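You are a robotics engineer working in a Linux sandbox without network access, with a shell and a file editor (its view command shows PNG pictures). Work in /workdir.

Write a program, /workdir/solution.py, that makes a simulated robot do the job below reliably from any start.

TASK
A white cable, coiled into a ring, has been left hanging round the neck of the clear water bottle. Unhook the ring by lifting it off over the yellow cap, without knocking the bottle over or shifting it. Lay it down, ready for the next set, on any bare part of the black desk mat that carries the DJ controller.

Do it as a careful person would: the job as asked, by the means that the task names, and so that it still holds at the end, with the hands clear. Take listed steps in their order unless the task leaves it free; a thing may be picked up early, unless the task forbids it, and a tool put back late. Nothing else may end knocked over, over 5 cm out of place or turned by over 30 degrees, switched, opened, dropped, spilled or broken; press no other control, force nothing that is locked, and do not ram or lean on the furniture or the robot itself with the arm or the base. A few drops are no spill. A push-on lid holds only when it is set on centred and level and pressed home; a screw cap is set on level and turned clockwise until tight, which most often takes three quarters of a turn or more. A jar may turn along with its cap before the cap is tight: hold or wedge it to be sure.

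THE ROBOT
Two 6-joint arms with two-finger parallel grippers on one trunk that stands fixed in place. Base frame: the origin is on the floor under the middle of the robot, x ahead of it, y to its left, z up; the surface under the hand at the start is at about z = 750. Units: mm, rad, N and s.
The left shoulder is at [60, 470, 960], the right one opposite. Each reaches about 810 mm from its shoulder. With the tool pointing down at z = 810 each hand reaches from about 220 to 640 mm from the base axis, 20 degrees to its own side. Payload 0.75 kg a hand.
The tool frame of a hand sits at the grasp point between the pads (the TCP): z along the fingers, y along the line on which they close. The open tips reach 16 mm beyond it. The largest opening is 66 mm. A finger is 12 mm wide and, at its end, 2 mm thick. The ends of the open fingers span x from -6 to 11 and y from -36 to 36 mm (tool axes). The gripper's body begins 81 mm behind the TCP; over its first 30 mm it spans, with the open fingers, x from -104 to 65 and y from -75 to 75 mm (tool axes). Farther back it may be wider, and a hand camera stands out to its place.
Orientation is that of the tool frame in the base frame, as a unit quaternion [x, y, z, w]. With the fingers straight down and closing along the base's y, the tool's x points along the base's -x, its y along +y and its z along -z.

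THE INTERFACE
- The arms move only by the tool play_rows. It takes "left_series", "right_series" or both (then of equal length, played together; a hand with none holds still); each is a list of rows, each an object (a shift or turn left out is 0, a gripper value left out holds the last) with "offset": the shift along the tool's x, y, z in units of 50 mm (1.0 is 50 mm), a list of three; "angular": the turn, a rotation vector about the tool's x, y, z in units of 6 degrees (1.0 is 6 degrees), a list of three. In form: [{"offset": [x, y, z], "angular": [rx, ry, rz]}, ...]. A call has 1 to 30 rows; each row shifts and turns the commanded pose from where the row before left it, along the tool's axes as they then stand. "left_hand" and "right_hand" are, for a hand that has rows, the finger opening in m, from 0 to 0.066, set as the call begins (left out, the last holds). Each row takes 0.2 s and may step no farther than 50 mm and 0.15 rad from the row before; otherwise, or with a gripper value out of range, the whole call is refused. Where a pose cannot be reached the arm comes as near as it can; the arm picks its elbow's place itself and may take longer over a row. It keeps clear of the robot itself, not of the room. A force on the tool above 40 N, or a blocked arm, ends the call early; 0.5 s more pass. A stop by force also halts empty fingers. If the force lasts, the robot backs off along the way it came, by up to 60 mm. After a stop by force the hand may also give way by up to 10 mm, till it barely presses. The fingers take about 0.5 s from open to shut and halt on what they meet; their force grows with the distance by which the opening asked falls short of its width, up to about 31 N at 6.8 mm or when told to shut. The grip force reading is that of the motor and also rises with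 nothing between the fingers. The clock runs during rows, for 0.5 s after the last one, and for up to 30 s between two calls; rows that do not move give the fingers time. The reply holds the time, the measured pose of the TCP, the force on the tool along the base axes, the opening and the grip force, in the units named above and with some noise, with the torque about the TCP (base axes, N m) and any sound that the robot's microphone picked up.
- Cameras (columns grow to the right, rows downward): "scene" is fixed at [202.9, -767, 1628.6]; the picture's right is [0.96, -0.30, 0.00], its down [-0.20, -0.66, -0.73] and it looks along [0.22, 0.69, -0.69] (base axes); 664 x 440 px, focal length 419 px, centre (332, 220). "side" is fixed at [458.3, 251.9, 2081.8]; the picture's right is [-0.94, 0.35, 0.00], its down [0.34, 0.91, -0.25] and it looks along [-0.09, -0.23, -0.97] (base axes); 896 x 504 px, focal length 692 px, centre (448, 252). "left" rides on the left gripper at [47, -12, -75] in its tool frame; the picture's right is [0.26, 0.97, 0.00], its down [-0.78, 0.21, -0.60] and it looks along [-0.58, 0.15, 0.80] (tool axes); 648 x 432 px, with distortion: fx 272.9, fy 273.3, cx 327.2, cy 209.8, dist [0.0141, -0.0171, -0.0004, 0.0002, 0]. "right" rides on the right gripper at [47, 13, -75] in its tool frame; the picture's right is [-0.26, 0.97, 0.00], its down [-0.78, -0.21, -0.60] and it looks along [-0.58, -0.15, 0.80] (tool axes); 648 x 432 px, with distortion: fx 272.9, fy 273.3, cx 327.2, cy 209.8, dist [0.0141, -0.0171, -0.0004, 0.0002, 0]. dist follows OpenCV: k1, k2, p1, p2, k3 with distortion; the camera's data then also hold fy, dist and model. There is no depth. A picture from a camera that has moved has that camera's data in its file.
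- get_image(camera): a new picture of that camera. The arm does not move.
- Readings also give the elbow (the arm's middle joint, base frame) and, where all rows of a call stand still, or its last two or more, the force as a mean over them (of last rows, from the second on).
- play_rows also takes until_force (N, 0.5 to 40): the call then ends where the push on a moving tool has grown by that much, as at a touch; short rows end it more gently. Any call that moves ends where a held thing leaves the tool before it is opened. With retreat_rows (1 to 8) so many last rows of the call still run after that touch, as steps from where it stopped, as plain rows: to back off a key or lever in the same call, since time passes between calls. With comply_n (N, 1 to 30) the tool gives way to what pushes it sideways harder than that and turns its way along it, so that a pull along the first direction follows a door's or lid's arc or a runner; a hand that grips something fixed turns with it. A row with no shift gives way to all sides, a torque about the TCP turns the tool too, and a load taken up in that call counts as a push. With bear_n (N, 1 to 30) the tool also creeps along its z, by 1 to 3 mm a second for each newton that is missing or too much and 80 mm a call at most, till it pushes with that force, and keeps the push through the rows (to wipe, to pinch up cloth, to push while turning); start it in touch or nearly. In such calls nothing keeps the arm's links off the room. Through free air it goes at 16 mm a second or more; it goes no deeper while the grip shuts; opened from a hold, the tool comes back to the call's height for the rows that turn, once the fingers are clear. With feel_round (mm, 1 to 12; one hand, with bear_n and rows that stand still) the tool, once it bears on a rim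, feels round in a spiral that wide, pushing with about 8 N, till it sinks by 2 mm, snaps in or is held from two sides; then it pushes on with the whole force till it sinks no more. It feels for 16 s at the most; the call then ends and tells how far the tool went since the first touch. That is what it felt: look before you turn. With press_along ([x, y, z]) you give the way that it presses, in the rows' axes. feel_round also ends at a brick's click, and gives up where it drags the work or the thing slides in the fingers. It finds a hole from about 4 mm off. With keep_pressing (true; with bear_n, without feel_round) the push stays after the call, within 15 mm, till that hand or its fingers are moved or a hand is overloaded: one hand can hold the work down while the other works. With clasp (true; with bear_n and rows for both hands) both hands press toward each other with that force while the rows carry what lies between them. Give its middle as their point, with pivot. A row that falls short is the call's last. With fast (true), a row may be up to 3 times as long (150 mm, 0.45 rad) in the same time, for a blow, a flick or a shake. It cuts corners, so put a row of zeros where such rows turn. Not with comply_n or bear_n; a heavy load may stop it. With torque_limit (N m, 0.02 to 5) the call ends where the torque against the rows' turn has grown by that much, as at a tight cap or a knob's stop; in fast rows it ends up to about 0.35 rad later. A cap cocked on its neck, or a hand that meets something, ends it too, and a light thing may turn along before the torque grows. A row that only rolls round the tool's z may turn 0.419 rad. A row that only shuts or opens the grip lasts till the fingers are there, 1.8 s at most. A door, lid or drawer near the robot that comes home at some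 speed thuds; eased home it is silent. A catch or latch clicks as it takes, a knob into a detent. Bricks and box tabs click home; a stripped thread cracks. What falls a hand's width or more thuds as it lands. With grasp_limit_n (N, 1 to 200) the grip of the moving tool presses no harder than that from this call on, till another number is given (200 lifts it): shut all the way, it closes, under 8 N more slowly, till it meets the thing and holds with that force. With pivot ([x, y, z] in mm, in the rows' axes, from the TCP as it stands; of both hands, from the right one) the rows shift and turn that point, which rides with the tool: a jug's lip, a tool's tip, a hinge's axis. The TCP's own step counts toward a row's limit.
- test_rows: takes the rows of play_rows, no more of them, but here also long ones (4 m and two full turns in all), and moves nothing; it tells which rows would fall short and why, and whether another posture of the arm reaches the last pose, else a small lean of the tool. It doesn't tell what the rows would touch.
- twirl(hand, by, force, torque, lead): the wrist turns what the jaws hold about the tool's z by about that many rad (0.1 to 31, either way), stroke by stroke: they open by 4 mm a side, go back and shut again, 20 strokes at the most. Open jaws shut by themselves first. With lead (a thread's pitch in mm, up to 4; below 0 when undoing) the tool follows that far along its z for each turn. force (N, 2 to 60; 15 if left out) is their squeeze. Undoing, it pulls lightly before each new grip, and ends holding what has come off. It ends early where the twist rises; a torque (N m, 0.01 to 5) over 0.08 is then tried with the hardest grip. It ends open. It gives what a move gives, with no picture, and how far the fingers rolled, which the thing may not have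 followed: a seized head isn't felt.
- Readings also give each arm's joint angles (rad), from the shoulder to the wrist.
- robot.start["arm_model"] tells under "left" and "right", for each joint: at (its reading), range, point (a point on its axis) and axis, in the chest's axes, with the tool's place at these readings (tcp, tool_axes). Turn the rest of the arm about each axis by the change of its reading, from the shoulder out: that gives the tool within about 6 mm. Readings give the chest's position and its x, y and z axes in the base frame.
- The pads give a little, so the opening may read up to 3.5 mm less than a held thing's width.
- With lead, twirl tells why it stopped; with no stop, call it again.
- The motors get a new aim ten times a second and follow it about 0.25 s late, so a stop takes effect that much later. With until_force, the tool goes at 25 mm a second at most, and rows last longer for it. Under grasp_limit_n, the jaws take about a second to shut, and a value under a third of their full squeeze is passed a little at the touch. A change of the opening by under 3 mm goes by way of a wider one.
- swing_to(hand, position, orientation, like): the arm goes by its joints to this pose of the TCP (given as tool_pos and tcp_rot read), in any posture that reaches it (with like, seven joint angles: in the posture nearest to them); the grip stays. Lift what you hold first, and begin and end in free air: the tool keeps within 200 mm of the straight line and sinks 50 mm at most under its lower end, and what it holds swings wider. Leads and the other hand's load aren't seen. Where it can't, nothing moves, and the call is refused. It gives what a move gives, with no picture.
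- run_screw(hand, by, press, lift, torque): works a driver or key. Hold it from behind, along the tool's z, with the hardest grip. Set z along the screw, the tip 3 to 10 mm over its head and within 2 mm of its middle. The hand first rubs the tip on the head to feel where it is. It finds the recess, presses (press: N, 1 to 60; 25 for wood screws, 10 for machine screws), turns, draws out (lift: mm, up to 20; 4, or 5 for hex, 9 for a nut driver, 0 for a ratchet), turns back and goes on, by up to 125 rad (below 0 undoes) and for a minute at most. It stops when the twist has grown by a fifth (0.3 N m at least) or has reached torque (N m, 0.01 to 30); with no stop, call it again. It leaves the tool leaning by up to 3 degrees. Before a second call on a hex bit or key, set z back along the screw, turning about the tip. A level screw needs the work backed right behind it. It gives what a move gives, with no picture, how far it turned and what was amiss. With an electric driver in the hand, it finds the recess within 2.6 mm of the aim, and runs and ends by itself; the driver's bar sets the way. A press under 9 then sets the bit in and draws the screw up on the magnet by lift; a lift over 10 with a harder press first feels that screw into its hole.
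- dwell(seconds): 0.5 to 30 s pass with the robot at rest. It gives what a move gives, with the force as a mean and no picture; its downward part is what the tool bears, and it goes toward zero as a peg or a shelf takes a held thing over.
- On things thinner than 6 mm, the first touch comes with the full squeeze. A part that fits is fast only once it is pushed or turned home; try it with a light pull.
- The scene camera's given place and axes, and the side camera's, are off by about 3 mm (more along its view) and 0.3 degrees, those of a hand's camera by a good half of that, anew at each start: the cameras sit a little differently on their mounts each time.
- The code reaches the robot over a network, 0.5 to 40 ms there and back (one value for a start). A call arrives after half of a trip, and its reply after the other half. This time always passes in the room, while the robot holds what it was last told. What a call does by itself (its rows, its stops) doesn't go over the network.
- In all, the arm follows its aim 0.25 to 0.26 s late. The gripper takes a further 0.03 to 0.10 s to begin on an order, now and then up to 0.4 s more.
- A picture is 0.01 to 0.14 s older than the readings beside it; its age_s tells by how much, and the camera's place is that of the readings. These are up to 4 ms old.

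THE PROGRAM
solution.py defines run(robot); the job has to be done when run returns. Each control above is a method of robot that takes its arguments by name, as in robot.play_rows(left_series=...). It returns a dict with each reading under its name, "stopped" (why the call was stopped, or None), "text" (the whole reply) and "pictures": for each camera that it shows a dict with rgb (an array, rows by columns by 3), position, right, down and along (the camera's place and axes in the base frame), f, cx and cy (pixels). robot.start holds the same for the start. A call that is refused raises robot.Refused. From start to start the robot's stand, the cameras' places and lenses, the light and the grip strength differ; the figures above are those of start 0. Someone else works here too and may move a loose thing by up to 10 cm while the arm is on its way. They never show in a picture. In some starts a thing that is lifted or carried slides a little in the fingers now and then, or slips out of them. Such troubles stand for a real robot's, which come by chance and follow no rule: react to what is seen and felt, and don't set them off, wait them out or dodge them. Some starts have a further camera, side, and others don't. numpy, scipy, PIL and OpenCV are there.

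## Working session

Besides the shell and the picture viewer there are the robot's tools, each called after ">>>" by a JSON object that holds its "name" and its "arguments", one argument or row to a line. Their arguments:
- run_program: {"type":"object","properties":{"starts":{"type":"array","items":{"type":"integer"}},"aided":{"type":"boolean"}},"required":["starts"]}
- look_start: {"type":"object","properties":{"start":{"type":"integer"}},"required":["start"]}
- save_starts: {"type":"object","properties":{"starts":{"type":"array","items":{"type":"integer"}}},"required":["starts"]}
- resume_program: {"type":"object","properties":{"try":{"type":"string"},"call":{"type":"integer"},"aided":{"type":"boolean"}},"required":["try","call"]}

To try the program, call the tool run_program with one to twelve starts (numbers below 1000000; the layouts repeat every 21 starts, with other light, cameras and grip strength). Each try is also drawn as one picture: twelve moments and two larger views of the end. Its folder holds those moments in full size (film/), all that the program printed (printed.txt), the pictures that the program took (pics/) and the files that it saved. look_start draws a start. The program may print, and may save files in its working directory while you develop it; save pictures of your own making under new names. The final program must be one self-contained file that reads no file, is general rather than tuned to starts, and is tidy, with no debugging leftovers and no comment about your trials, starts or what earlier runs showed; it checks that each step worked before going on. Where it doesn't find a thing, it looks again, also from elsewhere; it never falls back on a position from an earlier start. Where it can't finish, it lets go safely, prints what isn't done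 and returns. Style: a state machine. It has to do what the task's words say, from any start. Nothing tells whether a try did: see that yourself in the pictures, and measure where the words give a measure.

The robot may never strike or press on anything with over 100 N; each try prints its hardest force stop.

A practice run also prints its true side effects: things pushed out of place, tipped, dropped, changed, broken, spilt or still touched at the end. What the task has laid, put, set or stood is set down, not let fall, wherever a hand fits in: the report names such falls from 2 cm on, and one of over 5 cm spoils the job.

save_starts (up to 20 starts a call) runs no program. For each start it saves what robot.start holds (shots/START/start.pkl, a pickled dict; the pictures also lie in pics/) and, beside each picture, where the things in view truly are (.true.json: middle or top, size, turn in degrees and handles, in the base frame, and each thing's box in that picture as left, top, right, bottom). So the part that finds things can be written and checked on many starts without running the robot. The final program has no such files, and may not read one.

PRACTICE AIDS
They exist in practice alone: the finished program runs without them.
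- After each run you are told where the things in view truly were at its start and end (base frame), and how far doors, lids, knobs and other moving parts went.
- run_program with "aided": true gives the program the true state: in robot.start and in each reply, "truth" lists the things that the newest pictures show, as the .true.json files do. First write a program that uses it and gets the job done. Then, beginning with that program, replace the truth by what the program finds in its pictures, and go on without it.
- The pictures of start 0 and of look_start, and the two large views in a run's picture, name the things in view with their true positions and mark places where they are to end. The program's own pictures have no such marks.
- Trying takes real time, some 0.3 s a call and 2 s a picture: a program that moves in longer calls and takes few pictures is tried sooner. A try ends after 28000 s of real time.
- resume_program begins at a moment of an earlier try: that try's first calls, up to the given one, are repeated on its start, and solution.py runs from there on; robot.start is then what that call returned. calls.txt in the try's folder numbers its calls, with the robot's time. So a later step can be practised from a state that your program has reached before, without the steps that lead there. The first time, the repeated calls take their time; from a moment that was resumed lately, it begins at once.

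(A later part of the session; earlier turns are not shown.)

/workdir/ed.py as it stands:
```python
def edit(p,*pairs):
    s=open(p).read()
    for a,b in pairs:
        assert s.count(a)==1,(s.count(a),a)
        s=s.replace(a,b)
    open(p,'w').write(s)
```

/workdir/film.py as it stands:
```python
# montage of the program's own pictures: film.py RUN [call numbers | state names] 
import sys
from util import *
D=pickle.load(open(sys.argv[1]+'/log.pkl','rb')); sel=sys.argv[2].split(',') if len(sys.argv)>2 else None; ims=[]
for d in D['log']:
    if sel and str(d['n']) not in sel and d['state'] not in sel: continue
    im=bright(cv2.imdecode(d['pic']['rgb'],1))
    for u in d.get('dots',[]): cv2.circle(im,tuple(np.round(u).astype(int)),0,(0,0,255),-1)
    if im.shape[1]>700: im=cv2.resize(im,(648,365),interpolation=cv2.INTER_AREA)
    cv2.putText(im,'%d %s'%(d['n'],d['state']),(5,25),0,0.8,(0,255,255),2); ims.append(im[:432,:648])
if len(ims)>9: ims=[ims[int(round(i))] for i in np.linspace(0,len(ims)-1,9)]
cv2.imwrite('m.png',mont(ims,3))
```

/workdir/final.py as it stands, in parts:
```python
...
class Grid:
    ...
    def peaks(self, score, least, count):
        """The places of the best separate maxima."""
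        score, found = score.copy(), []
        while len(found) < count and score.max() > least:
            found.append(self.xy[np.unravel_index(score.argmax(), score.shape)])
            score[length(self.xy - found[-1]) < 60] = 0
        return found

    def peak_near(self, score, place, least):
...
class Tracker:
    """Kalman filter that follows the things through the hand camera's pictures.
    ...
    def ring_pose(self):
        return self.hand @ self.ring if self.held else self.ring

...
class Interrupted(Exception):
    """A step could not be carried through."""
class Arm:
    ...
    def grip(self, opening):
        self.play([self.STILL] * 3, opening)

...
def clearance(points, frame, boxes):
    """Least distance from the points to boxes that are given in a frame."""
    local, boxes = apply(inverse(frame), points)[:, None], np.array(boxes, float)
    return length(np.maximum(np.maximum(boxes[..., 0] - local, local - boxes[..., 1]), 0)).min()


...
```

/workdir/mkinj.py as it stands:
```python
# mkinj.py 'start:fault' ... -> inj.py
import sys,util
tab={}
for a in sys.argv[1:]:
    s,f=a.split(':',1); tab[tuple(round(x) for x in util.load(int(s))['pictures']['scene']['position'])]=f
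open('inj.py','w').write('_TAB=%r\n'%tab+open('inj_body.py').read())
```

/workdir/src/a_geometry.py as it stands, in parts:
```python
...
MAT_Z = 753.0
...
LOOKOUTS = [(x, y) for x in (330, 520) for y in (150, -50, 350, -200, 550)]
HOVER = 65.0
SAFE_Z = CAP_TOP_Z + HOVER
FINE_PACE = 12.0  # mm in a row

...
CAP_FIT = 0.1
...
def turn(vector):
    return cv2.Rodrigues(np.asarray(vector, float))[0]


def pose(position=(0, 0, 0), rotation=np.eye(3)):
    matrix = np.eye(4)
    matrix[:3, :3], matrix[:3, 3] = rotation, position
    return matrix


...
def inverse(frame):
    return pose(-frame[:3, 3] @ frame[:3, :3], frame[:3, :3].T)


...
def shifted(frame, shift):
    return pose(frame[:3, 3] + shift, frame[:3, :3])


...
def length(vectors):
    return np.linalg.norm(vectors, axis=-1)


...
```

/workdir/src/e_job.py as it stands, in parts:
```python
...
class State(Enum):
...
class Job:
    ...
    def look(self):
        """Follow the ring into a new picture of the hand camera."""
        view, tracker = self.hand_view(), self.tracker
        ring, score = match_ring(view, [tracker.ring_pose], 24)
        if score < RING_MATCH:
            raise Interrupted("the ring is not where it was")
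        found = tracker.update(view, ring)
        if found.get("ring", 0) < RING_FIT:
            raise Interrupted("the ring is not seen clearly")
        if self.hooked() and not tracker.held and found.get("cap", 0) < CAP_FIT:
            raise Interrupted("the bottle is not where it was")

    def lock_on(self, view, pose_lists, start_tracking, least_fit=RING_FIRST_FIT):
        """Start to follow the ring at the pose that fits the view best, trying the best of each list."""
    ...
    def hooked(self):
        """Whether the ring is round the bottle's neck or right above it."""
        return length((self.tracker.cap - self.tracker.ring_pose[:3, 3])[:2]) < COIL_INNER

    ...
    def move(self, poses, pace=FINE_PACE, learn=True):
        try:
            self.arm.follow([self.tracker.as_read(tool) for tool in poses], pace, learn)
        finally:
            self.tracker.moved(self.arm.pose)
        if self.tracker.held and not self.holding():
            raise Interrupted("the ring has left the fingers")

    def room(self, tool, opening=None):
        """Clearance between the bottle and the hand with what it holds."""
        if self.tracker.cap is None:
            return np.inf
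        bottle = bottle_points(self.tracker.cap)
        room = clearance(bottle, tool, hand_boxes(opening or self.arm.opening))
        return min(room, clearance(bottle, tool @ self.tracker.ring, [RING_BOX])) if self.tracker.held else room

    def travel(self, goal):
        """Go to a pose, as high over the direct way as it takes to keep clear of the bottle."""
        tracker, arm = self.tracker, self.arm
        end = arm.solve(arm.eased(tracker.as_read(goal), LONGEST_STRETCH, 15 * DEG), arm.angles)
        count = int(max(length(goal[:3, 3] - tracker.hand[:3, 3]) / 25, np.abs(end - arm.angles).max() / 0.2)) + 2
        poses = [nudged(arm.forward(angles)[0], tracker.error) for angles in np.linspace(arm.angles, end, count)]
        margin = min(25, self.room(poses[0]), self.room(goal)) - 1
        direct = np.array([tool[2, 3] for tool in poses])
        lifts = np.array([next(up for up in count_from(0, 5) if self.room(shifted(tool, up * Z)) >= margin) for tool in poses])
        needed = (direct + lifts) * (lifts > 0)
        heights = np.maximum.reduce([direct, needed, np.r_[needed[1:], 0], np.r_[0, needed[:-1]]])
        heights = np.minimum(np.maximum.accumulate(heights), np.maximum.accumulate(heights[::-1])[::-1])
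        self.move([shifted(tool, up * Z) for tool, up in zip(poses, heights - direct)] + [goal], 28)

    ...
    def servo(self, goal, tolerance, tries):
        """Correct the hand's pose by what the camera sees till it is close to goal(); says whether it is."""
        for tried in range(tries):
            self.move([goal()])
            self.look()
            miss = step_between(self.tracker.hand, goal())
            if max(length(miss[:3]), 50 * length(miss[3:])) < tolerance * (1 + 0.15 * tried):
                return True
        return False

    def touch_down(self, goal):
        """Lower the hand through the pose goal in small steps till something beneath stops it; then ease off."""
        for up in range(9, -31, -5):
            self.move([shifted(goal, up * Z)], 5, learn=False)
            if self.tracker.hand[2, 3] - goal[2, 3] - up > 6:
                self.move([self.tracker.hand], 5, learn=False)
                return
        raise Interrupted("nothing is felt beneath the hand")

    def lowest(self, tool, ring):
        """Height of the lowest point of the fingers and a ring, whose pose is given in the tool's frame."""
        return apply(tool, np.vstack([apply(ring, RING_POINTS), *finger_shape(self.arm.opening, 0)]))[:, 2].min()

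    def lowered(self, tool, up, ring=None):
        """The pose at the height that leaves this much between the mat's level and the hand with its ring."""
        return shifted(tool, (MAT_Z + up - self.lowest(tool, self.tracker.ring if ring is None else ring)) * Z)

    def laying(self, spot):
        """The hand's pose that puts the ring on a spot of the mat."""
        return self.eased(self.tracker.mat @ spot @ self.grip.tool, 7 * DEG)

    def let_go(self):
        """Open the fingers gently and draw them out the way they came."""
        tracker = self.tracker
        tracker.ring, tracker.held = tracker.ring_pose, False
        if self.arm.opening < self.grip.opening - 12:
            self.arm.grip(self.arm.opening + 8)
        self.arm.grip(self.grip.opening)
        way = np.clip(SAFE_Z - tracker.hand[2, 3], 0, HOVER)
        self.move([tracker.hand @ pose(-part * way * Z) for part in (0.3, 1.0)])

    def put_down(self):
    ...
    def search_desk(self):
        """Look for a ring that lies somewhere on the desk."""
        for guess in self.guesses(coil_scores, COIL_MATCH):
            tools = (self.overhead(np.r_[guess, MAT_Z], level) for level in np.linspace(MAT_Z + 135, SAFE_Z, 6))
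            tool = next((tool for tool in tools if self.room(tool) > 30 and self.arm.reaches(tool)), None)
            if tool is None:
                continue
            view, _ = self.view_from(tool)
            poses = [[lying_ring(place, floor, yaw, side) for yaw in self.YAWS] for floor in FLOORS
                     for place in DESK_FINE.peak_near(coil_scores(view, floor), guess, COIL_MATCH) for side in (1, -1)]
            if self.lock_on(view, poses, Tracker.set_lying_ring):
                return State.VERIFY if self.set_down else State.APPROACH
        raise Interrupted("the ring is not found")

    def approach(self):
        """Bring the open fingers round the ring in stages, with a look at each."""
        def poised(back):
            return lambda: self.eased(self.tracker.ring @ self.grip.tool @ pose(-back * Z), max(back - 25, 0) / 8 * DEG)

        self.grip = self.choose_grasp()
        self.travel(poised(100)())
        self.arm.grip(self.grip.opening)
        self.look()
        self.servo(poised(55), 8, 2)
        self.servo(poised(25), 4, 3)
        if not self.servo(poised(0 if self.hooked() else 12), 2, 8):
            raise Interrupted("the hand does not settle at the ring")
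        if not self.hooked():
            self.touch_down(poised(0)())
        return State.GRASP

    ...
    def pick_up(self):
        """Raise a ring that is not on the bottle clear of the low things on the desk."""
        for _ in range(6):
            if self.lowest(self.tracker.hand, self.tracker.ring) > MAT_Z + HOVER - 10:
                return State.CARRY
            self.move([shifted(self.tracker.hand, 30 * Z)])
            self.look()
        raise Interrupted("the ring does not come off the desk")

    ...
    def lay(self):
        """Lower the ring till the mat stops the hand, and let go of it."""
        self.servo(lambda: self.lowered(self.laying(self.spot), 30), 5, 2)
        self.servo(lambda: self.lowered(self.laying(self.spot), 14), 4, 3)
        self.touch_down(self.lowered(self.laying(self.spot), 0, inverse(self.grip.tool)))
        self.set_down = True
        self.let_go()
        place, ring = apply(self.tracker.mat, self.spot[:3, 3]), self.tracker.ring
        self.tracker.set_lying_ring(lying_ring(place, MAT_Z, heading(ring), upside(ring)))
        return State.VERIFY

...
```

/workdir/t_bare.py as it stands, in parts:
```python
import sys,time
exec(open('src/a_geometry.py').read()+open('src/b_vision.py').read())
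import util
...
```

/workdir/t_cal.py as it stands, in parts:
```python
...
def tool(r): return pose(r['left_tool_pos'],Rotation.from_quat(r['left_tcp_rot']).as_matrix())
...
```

```bash
cd /workdir; sed -n '/== search_desk/,$p' runs/013_start21/trace.txt | sed -n '1,/== lay/p' | grep -v "match" | sed 's/ sag.*//; s/err.*cap \[[^]]*\]//; s/) \(None\|\[.*\)$/)/; s/ \[[^]]*\] st/ st/' | cut -c1-170 | sed '/== recover/,/== search_desk/d' | head -75; python film.py runs/013_start21 search_desk,approach,grasp
```

```text
== search_desk call 75 t 112.1
  go 76 [359.5 -63.9 884.9] miss [ 1.2 -5.  12.3] st 545/543 F 17 w 66.0
  see 77 {'mat': 0.05}  ring TRUE ([374.0, -78.0, 806.0], 25.0, 0)
  see 77 {'ring': 0.35, 'mat': 0.04}  ring [355.3 -97.5 762.5] [161.9   1.1   4.6] TRUE ([374.0, -78.0, 806.0], 25.0, 0)
  see 77 {'ring': 0.33, 'mat': 0.04}  ring [355.4 -97.7 761.3] [ 162.6    4.4 -176.8] TRUE ([374.0, -78.0, 806.0], 25.0, 0)
  see 77 {'ring': 0.57, 'mat': 0.05}  ring [350.1 -84.2 806.4] [104.2  -3.7  -4.5] TRUE ([374.0, -78.0, 806.0], 25.0, 0)
  see 77 {'ring': 0.57, 'mat': 0.05}  ring [350.1 -84.2 806.5] [105.7  -3.7 175.6] TRUE ([374.0, -78.0, 806.0], 25.0, 0)
== approach call 77 t 117.2
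  grasp [61.3  0.5 -9.3] [ 0. -8.  0.] room 111
  go 78 [326.5 -18.8 923.4] miss [-1.  -4.4  6.7] st 556/554 F 9 w 66.0
  grip 79 52 w 52.0 moved [ 0.2 -0.2  2.8] F [-0.1, -0.8, -6.4]
  see 80 {'ring': 0.4, 'mat': 0.24}  ring [351.8 -86.3 806.4] [105.   -2.7 175.9] TRUE ([374.0, -78.0, 806.0], 25.0, 0)
  go 81 [331.7 -19.3 876.9] miss [-2.4 -4.4 10.8] st 543/542 F 8 w 52.0
  see 82 {'ring': 0.37, 'mat': 0.22}  ring [351.8 -86.6 805.6] [105.   -1.9 176.8] TRUE ([374.0, -78.0, 806.0], 25.0, 0)
  go 83 [333.7 -19.2 875.4] miss [-1.4 -1.2  3.1] st 541/540 F 9 w 52.0
  see 84 {'ring': 0.36, 'mat': 0.23}  ring [351.9 -86.8 805.3] [105.1  -1.5 177.1] TRUE ([374.0, -78.0, 806.0], 25.0, 0)
  go 85 [336.6 -21.9 845.1] miss [-0.2  0.6 -1.1] st 536/537 F 8 w 52.0
  see 86 {'ring': 0.35, 'mat': 0.22}  ring [351.9 -86.7 805.2] [105.   -1.6 177.2] TRUE ([374.0, -78.0, 806.0], 25.0, 0)
  go 87 [337.7 -24.2 832.8] miss [ 2.2 -2.6  3.2] st 539/539 F 22 w 52.0
  see 88 {'ring': 0.34, 'mat': 0.21}  ring [351.9 -86.7 805.1] [104.9  -1.7 177.4] TRUE ([374.0, -78.0, 806.0], 25.0, 0)
  go 89 [338.1 -24.3 833.2] miss [ 1.9 -2.   1.9] st 540/539 F 15 w 52.0
  see 90 {'ring': 0.34, 'mat': 0.21}  ring [351.9 -86.7 805.1] [104.8  -1.8 177.4] TRUE ([374.0, -78.0, 806.0], 25.0, 0)
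  go 91 [338.4 -24.4 833.4] miss [-0.6  1.4 -1.7] st 539/539 F 6 w 52.0
  see 92 {'ring': 0.35, 'mat': 0.19}  ring [351.9 -86.7 805. ] [104.8  -1.8 177.5] TRUE ([374.0, -78.0, 806.0], 25.0, 0)
  go 93 [339.1 -25.5 830.4] miss [ 2.5 -2.5  2.2] st 543/541 F 25 w 52.0
  go 94 [339.1 -25.5 825.4] miss [-1.2  0.  -1.2] st 540/540 F 8 w 52.0
  go 95 [339.1 -25.5 820.4] miss [-2.4  0.4 -0.8] st 539/539 F 7 w 52.0
  go 96 [339.1 -25.5 815.4] miss [-2.6  0.7 -1.2] st 538/539 F 8 w 52.0
  go 97 [339.1 -25.5 810.4] miss [-0.5 -3.4  1.6] st 541/538 F 22 w 52.0
  go 98 [339.1 -25.5 805.4] miss [-1.6 -0.9 -1.6] st 538/538 F 3 w 52.0
  go 99 [339.1 -25.5 800.4] miss [-2.1 -0.2 -1.5] st 538/538 F 7 w 52.0
  go 100 [339.1 -25.5 795.4] miss [-2.3  0.3 -1.5] st 537/537 F 8 w 52.0
  PRINT APPROACH: nothing is felt beneath the hand
  go 123 [357.5 -64.  885.5] miss [-2.   1.1  0. ] st 542/542 F 23 w 66.0
  see 124 {'mat': 0.03}  ring TRUE ([374.0, -78.0, 806.0], 25.0, 0)
  see 124 {'ring': 0.28, 'mat': 0.04}  ring [346.2 -87.8 767.7] [156.5   1.1   2.9] TRUE ([374.0, -78.0, 806.0], 25.0, 0)
  see 124 {'ring': 0.33, 'mat': 0.05}  ring [342.3 -89.8 768. ] [-177.4   -6.6  177.1] TRUE ([374.0, -78.0, 806.0], 25.0, 0)
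  see 124 {'ring': 0.55, 'mat': 0.03}  ring [351.6 -84.7 805.4] [26.  -1.4 -0.2] TRUE ([374.0, -78.0, 806.0], 25.0, 0)
  see 124 {'ring': 0.5, 'mat': 0.03}  ring [352.1 -84.6 805.5] [-175.7    8.7 -177.6] TRUE ([374.0, -78.0, 806.0], 25.0, 0)
== approach call 124 t 192.0
  grasp [ 3.  30.9  9. ] [180.   0. 180.] room 111
  go 126 [339.9 -54.9 917. ] miss [ 0.4  0.8 -2. ] st 575/576 F 25 w 66.0
  grip 127 32 w 32.0 moved [-0.1 -0.1  0.1] F [-12.2, 21.6, -3.8]
  see 128 {'cap': 0.0, 'ring': 0.63, 'mat': 0.33}  ring [352.5 -87.2 804.2] [25.5 -1.2 -1.2] TRUE ([374.0, -78.0, 806.0], 25.0, 0)
  go 129 [342.5 -52.2 871.8] miss [1.1 2.7 0.6] st 579/580 F 21 w 32.0
  see 130 {'cap': 0.0, 'ring': 0.57, 'mat': 0.43}  ring [352.8 -87.5 803.8] [25.2 -0.9 -2.1] TRUE ([374.0, -78.0, 806.0], 25.0, 0)
  go 131 [344.2 -52.6 841.8] miss [-0.9  0.4 -2.9] st 586/586 F 33 w 32.0
  see 132 {'cap': 0.0, 'ring': 0.54, 'mat': 0.49}  ring [353.  -87.5 803.5] [25.1 -0.6 -2.5] TRUE ([374.0, -78.0, 806.0], 25.0, 0)
  go 133 [344.5 -53.7 828.6] miss [-1.2  1.1 -4.6] st 586/585 F 5 w 32.0
  see 134 {'cap': 0.0, 'ring': 0.5, 'mat': 0.53}  ring [353.2 -87.3 803.4] [25.  -0.4 -2.6] TRUE ([374.0, -78.0, 806.0], 25.0, 0)
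  go 135 [344.8 -54.1 828.3] miss [-0.2  2.8 -4.6] st 583/585 F 38 w 32.0
  see 136 {'cap': 0.0, 'ring': 0.52, 'mat': 0.5}  ring [353.3 -87.3 803.4] [25.  -0.2 -2.8] TRUE ([374.0, -78.0, 806.0], 25.0, 0)
  go 137 [344.9 -53.9 828.5] miss [ 3.4 -3.5 12.2] st 587/585 F 17 w 32.0
  see 138 {'cap': 0.0, 'ring': 0.52, 'mat': 0.55}  ring [353.3 -87.2 803.4] [24.9 -0.  -2.9] TRUE ([374.0, -78.0, 806.0], 25.0, 0)
  go 139 [344.8 -53.5 828.7] miss [ 1.3  1.1 -4. ] st 583/584 F 36 w 32.0
  see 140 {'cap': 0.0, 'ring': 0.52, 'mat': 0.53}  ring [353.3 -87.1 803.3] [24.9  0.1 -3.1] TRUE ([374.0, -78.0, 806.0], 25.0, 0)
  go 141 [345.2 -53.7 828.5] miss [1.  0.1 0.1] st 584/584 F 9 w 32.0
  see 142 {'cap': 0.0, 'ring': 0.51, 'mat': 0.54}  ring [353.3 -87.1 803.3] [24.9  0.1 -3.1] TRUE ([374.0, -78.0, 806.0], 25.0, 0)
  go 143 [345.3 -54.3 825.8] miss [ 2.2 -2.8  5. ] st 586/584 F 8 w 32.0
  go 144 [345.3 -54.3 820.8] miss [-1.2 -0.1 -2.4] st 583/583 F 18 w 32.0
  go 145 [345.3 -54.3 815.8] miss [-0.9 -0.7  2.1] st 583/583 F 25 w 31.1
  go 146 [345.3 -54.3 810.8] miss [-0.6 -1.8  7.2] st 583/582 F 23 w 30.8
  go 147 [344.7 -56.1 818. ] miss [-0.3  0.   0.1] st 583/583 F 24 w 31.5
== grasp call 147 t 218.6
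  grip 148 17 w 17.5 moved [ 0.8 -0.2 -0.3] F [3.0, -6.0, 3.6]
  grip 149 0 w 9.2 moved [-0.6  1.2 -0.5] F [-9.4, 15.0, 1.0]
  see 150 {'cap': 0.0, 'ring': 0.44, 'mat': 0.26}  ring [352.1 -85.4 802.6] [24.4  6.7 -2. ] inhand [  2.5 -28.5  10.3] [ 179.9   -6.3 -178.6] TRUE ([373.0, -75.0, 808.0]
== pick_up call 150 t 221.3
  go 151 [344.8 -54.9 847.1] miss [-0.3  1.1 -3.7] st 586/586 F 10 w 9.2
  see 152 {'cap': 0.0, 'ring': 0.43, 'mat': 0.35}  ring [351.6 -83.8 827.7] [24.3  8.3 -1.3] inhand [  2.7 -28.4  10.3] [-179.8   -7.6 -178.6] TRUE ([373.0, -74.0, 833.0]
  go 153 [344.6 -53.2 872.9] miss [-0.3  0.6 -0.6] st 590/591 F 10 w 9.2
  see 154 {'cap': 0.0, 'ring': 0.42, 'mat': 0.31}  ring [351.1 -83.  856.2] [24.3  9.3 -1.3] inhand [  2.8 -28.4  10.5] [-179.9   -8.5 -178.5] TRUE ([373.0, -73.0, 862.0]
== carry call 154 t 224.3
  spot [405.   5.] [9.9 0.  0. ] margin 30
  go 155 [405.5  39.5 856. ] miss [-0.5 -3.  -0.2] st 558/590 F 30 w 9.2
```

View /workdir/m.png

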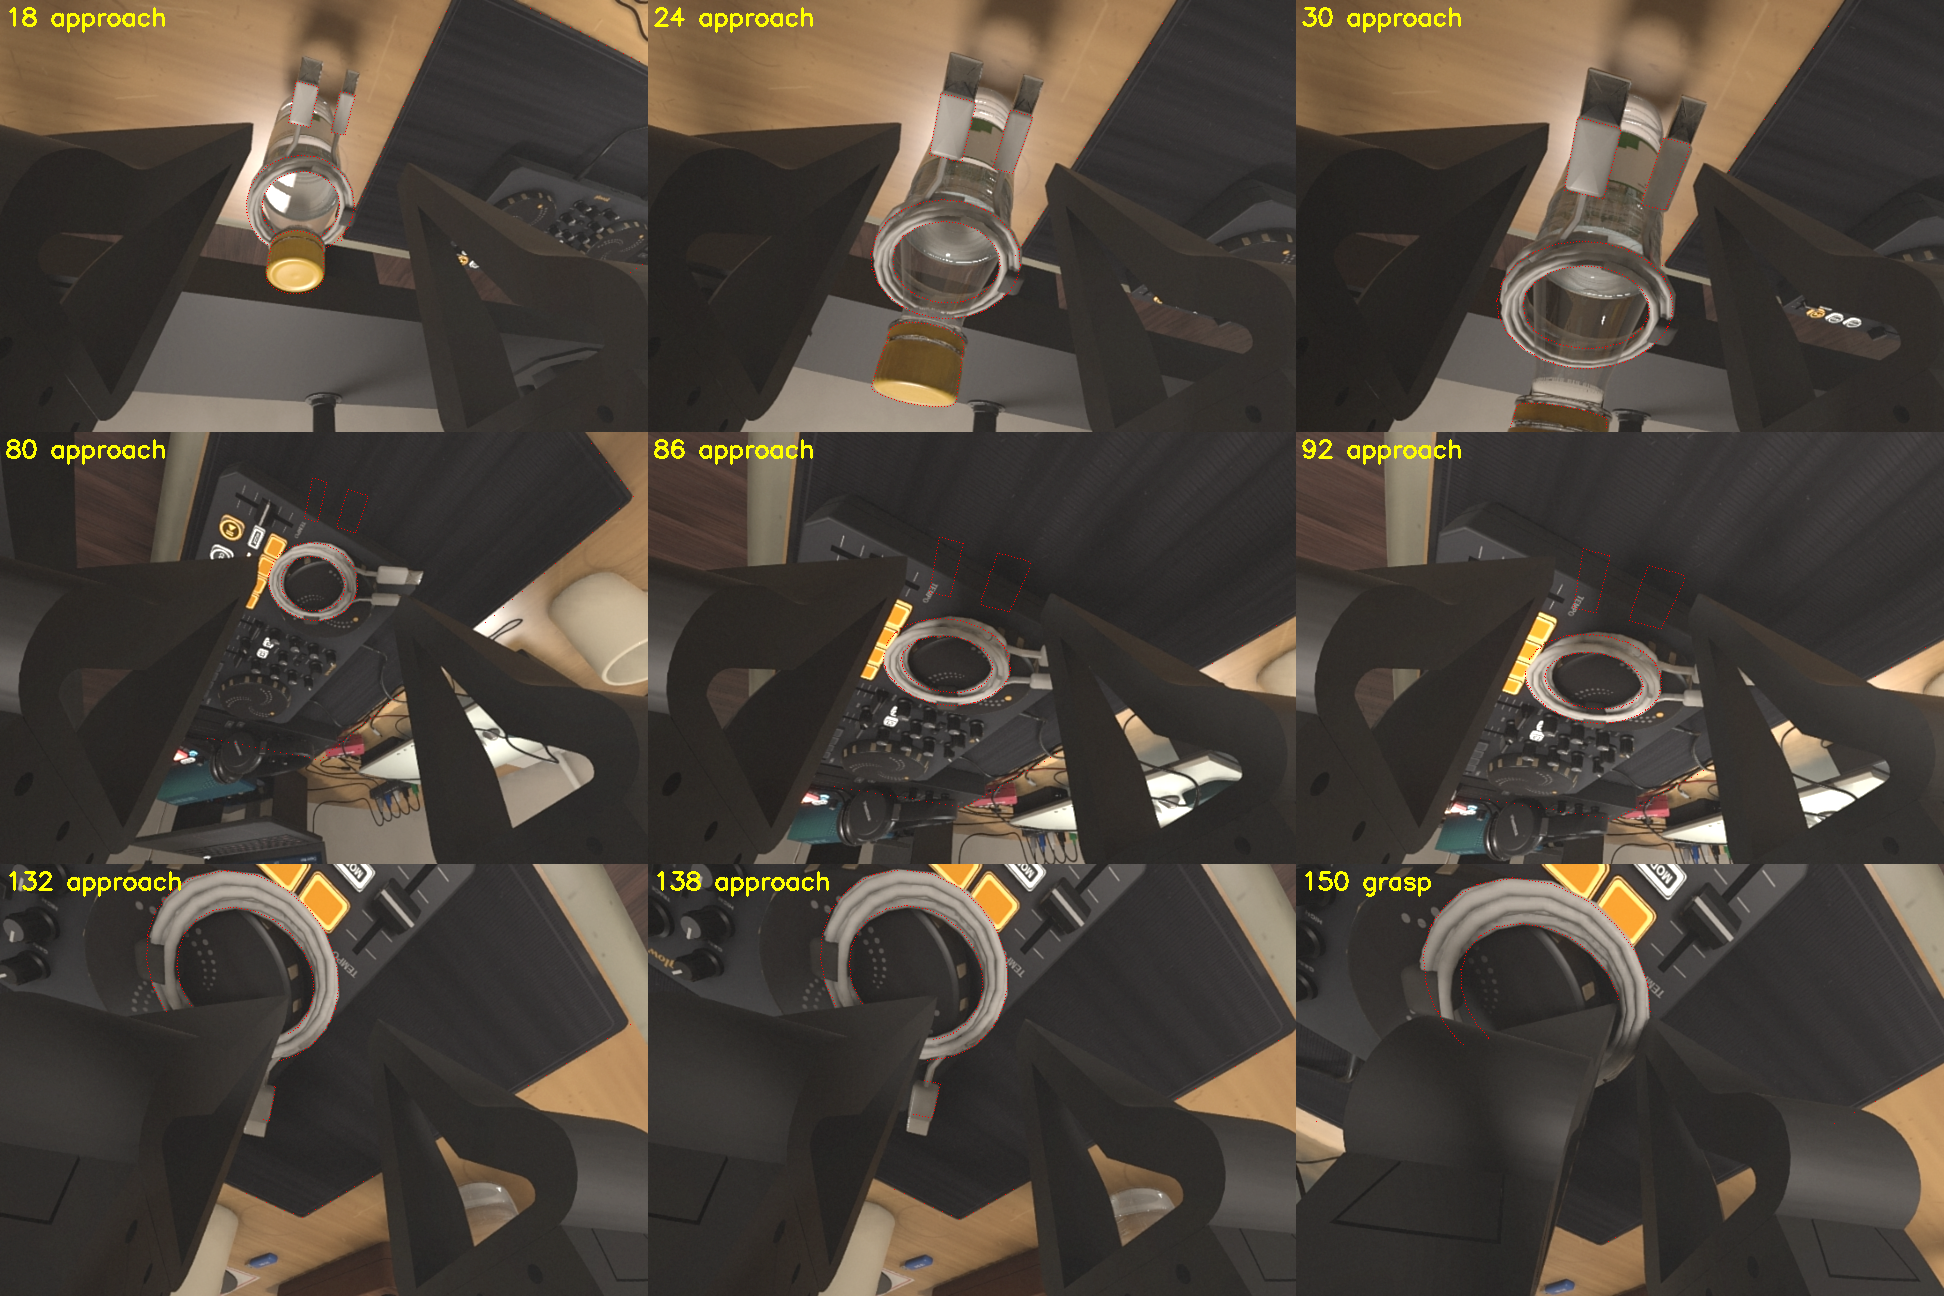

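```bash
cd /workdir; python - <<'E'
from ed import edit
edit('src/e_job.py',
('''        """Follow the ring into a new picture of the hand camera."""
''','''        """Follow the ring into a new picture of the hand camera; gives how well the known things fit it."""
'''),
('''        if self.hooked() and not tracker.held and found.get("cap", 0) < CAP_FIT:
            raise Interrupted("the bottle is not where it was")
''','''        return found
'''),
('''        self.arm.grip(self.grip.opening)
        self.look()
''','''        self.arm.grip(self.grip.opening)
        if self.look().get("cap", 0) < CAP_FIT and self.hooked():
            raise Interrupted("the bottle is not where it was")
'''),
('''        margin = min(25, self.room(poses[0]), self.room(goal)) - 1
        direct = np.array([tool[2, 3] for tool in poses])
        lifts = np.array([next(up for up in count_from(0, 5) if self.room(shifted(tool, up * Z)) >= margin) for tool in poses])
''','''        margins = np.minimum(self.room(poses[0]) + 10 * np.arange(count), self.room(goal) + 10 * np.arange(count)[::-1])
        lifts = np.array([self.lift_for(tool, min(margin, BERTH) - 1) for tool, margin in zip(poses, margins)])
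        direct = np.array([tool[2, 3] for tool in poses])
'''),
('''    def travel(self, goal):''','''    def lift_for(self, tool, room):
        """How far a pose has to be raised to have this clearance."""
        return next(up for up in count_from(0, 5) if self.room(shifted(tool, up * Z)) >= room)

    def travel(self, goal):'''),
('''    def touch_down(self, goal):
        """Lower the hand through the pose goal in small steps till something beneath stops it; then ease off."""
        for up in range(9, -31, -5):
''','''    def touch_down(self, goal, beyond=30):
        """Lower the hand in small steps, at most so far beyond the pose goal; says whether something stopped it."""
        for up in range(9, -beyond, -5):
'''),
('''                return
        raise Interrupted("nothing is felt beneath the hand")
''','''                return True
        return False
'''),
('''            self.touch_down(poised(0)())
''','''            self.touch_down(poised(0)(), beyond=7)
'''),
('''        self.touch_down(self.lowered(self.laying(self.spot), 0, inverse(self.grip.tool)))
        self.set_down''','''        if not self.touch_down(self.lowered(self.laying(self.spot), 0, inverse(self.grip.tool))):
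            raise Interrupted("the mat is not felt beneath the hand")
        self.set_down'''),
('''        """Raise a ring that is not on the bottle clear of the low things on the desk."""
        for _ in range(6):
            if self.lowest(self.tracker.hand, self.tracker.ring) > MAT_Z + HOVER - 10:
                return State.CARRY
            self.move([shifted(self.tracker.hand, 30 * Z)])
            self.look()
''','''        """Raise a ring that is not on the bottle clear of the low things on the desk, and away from the bottle."""
        tracker = self.tracker
        for _ in range(6):
            rise = np.clip(MAT_Z + HOVER - self.lowest(tracker.hand, tracker.ring), 0, 30)
            crowding = np.clip(BERTH + 10 - self.room(tracker.hand), 0, 30)
            if max(rise, crowding) < 10:
                return State.CARRY
            away = (tracker.ring_pose[:3, 3] - tracker.cap) * (1, 1, 0)
            self.move([shifted(tracker.hand, rise * Z + crowding * away / length(away))])
            self.look()
'''),
('''            if self.lock_on(view, poses, Tracker.set_lying_ring):
''','''            if self.lock_on(view, poses, Tracker.set_lying_ring):
                coil = self.tracker.ring
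                poses = [[coil @ pose(rotation=turn(yaw * Z) @ np.diag([1, side, side])) for yaw in self.YAWS] for side in (1, -1)]
                self.lock_on(view, poses, Tracker.set_lying_ring)
'''))
edit('src/a_geometry.py',('''HOVER = 65.0
''','''HOVER = 65.0
BERTH = 25.0  # that the hand gives the bottle in passing
'''))
E
python mkinj.py 21:dropat,-70,-290,860,20 22:dropat,-90,-20,990,-30,60 24:setbacks,0+stop,unhook,4 25:setbacks,0+stop,carry,1 26:dropat,30,80,990,10,-50 27:stop,unhook,3+stop,lay,7; ./mk.sh inj.py
```

```text
1388 solution.py
```

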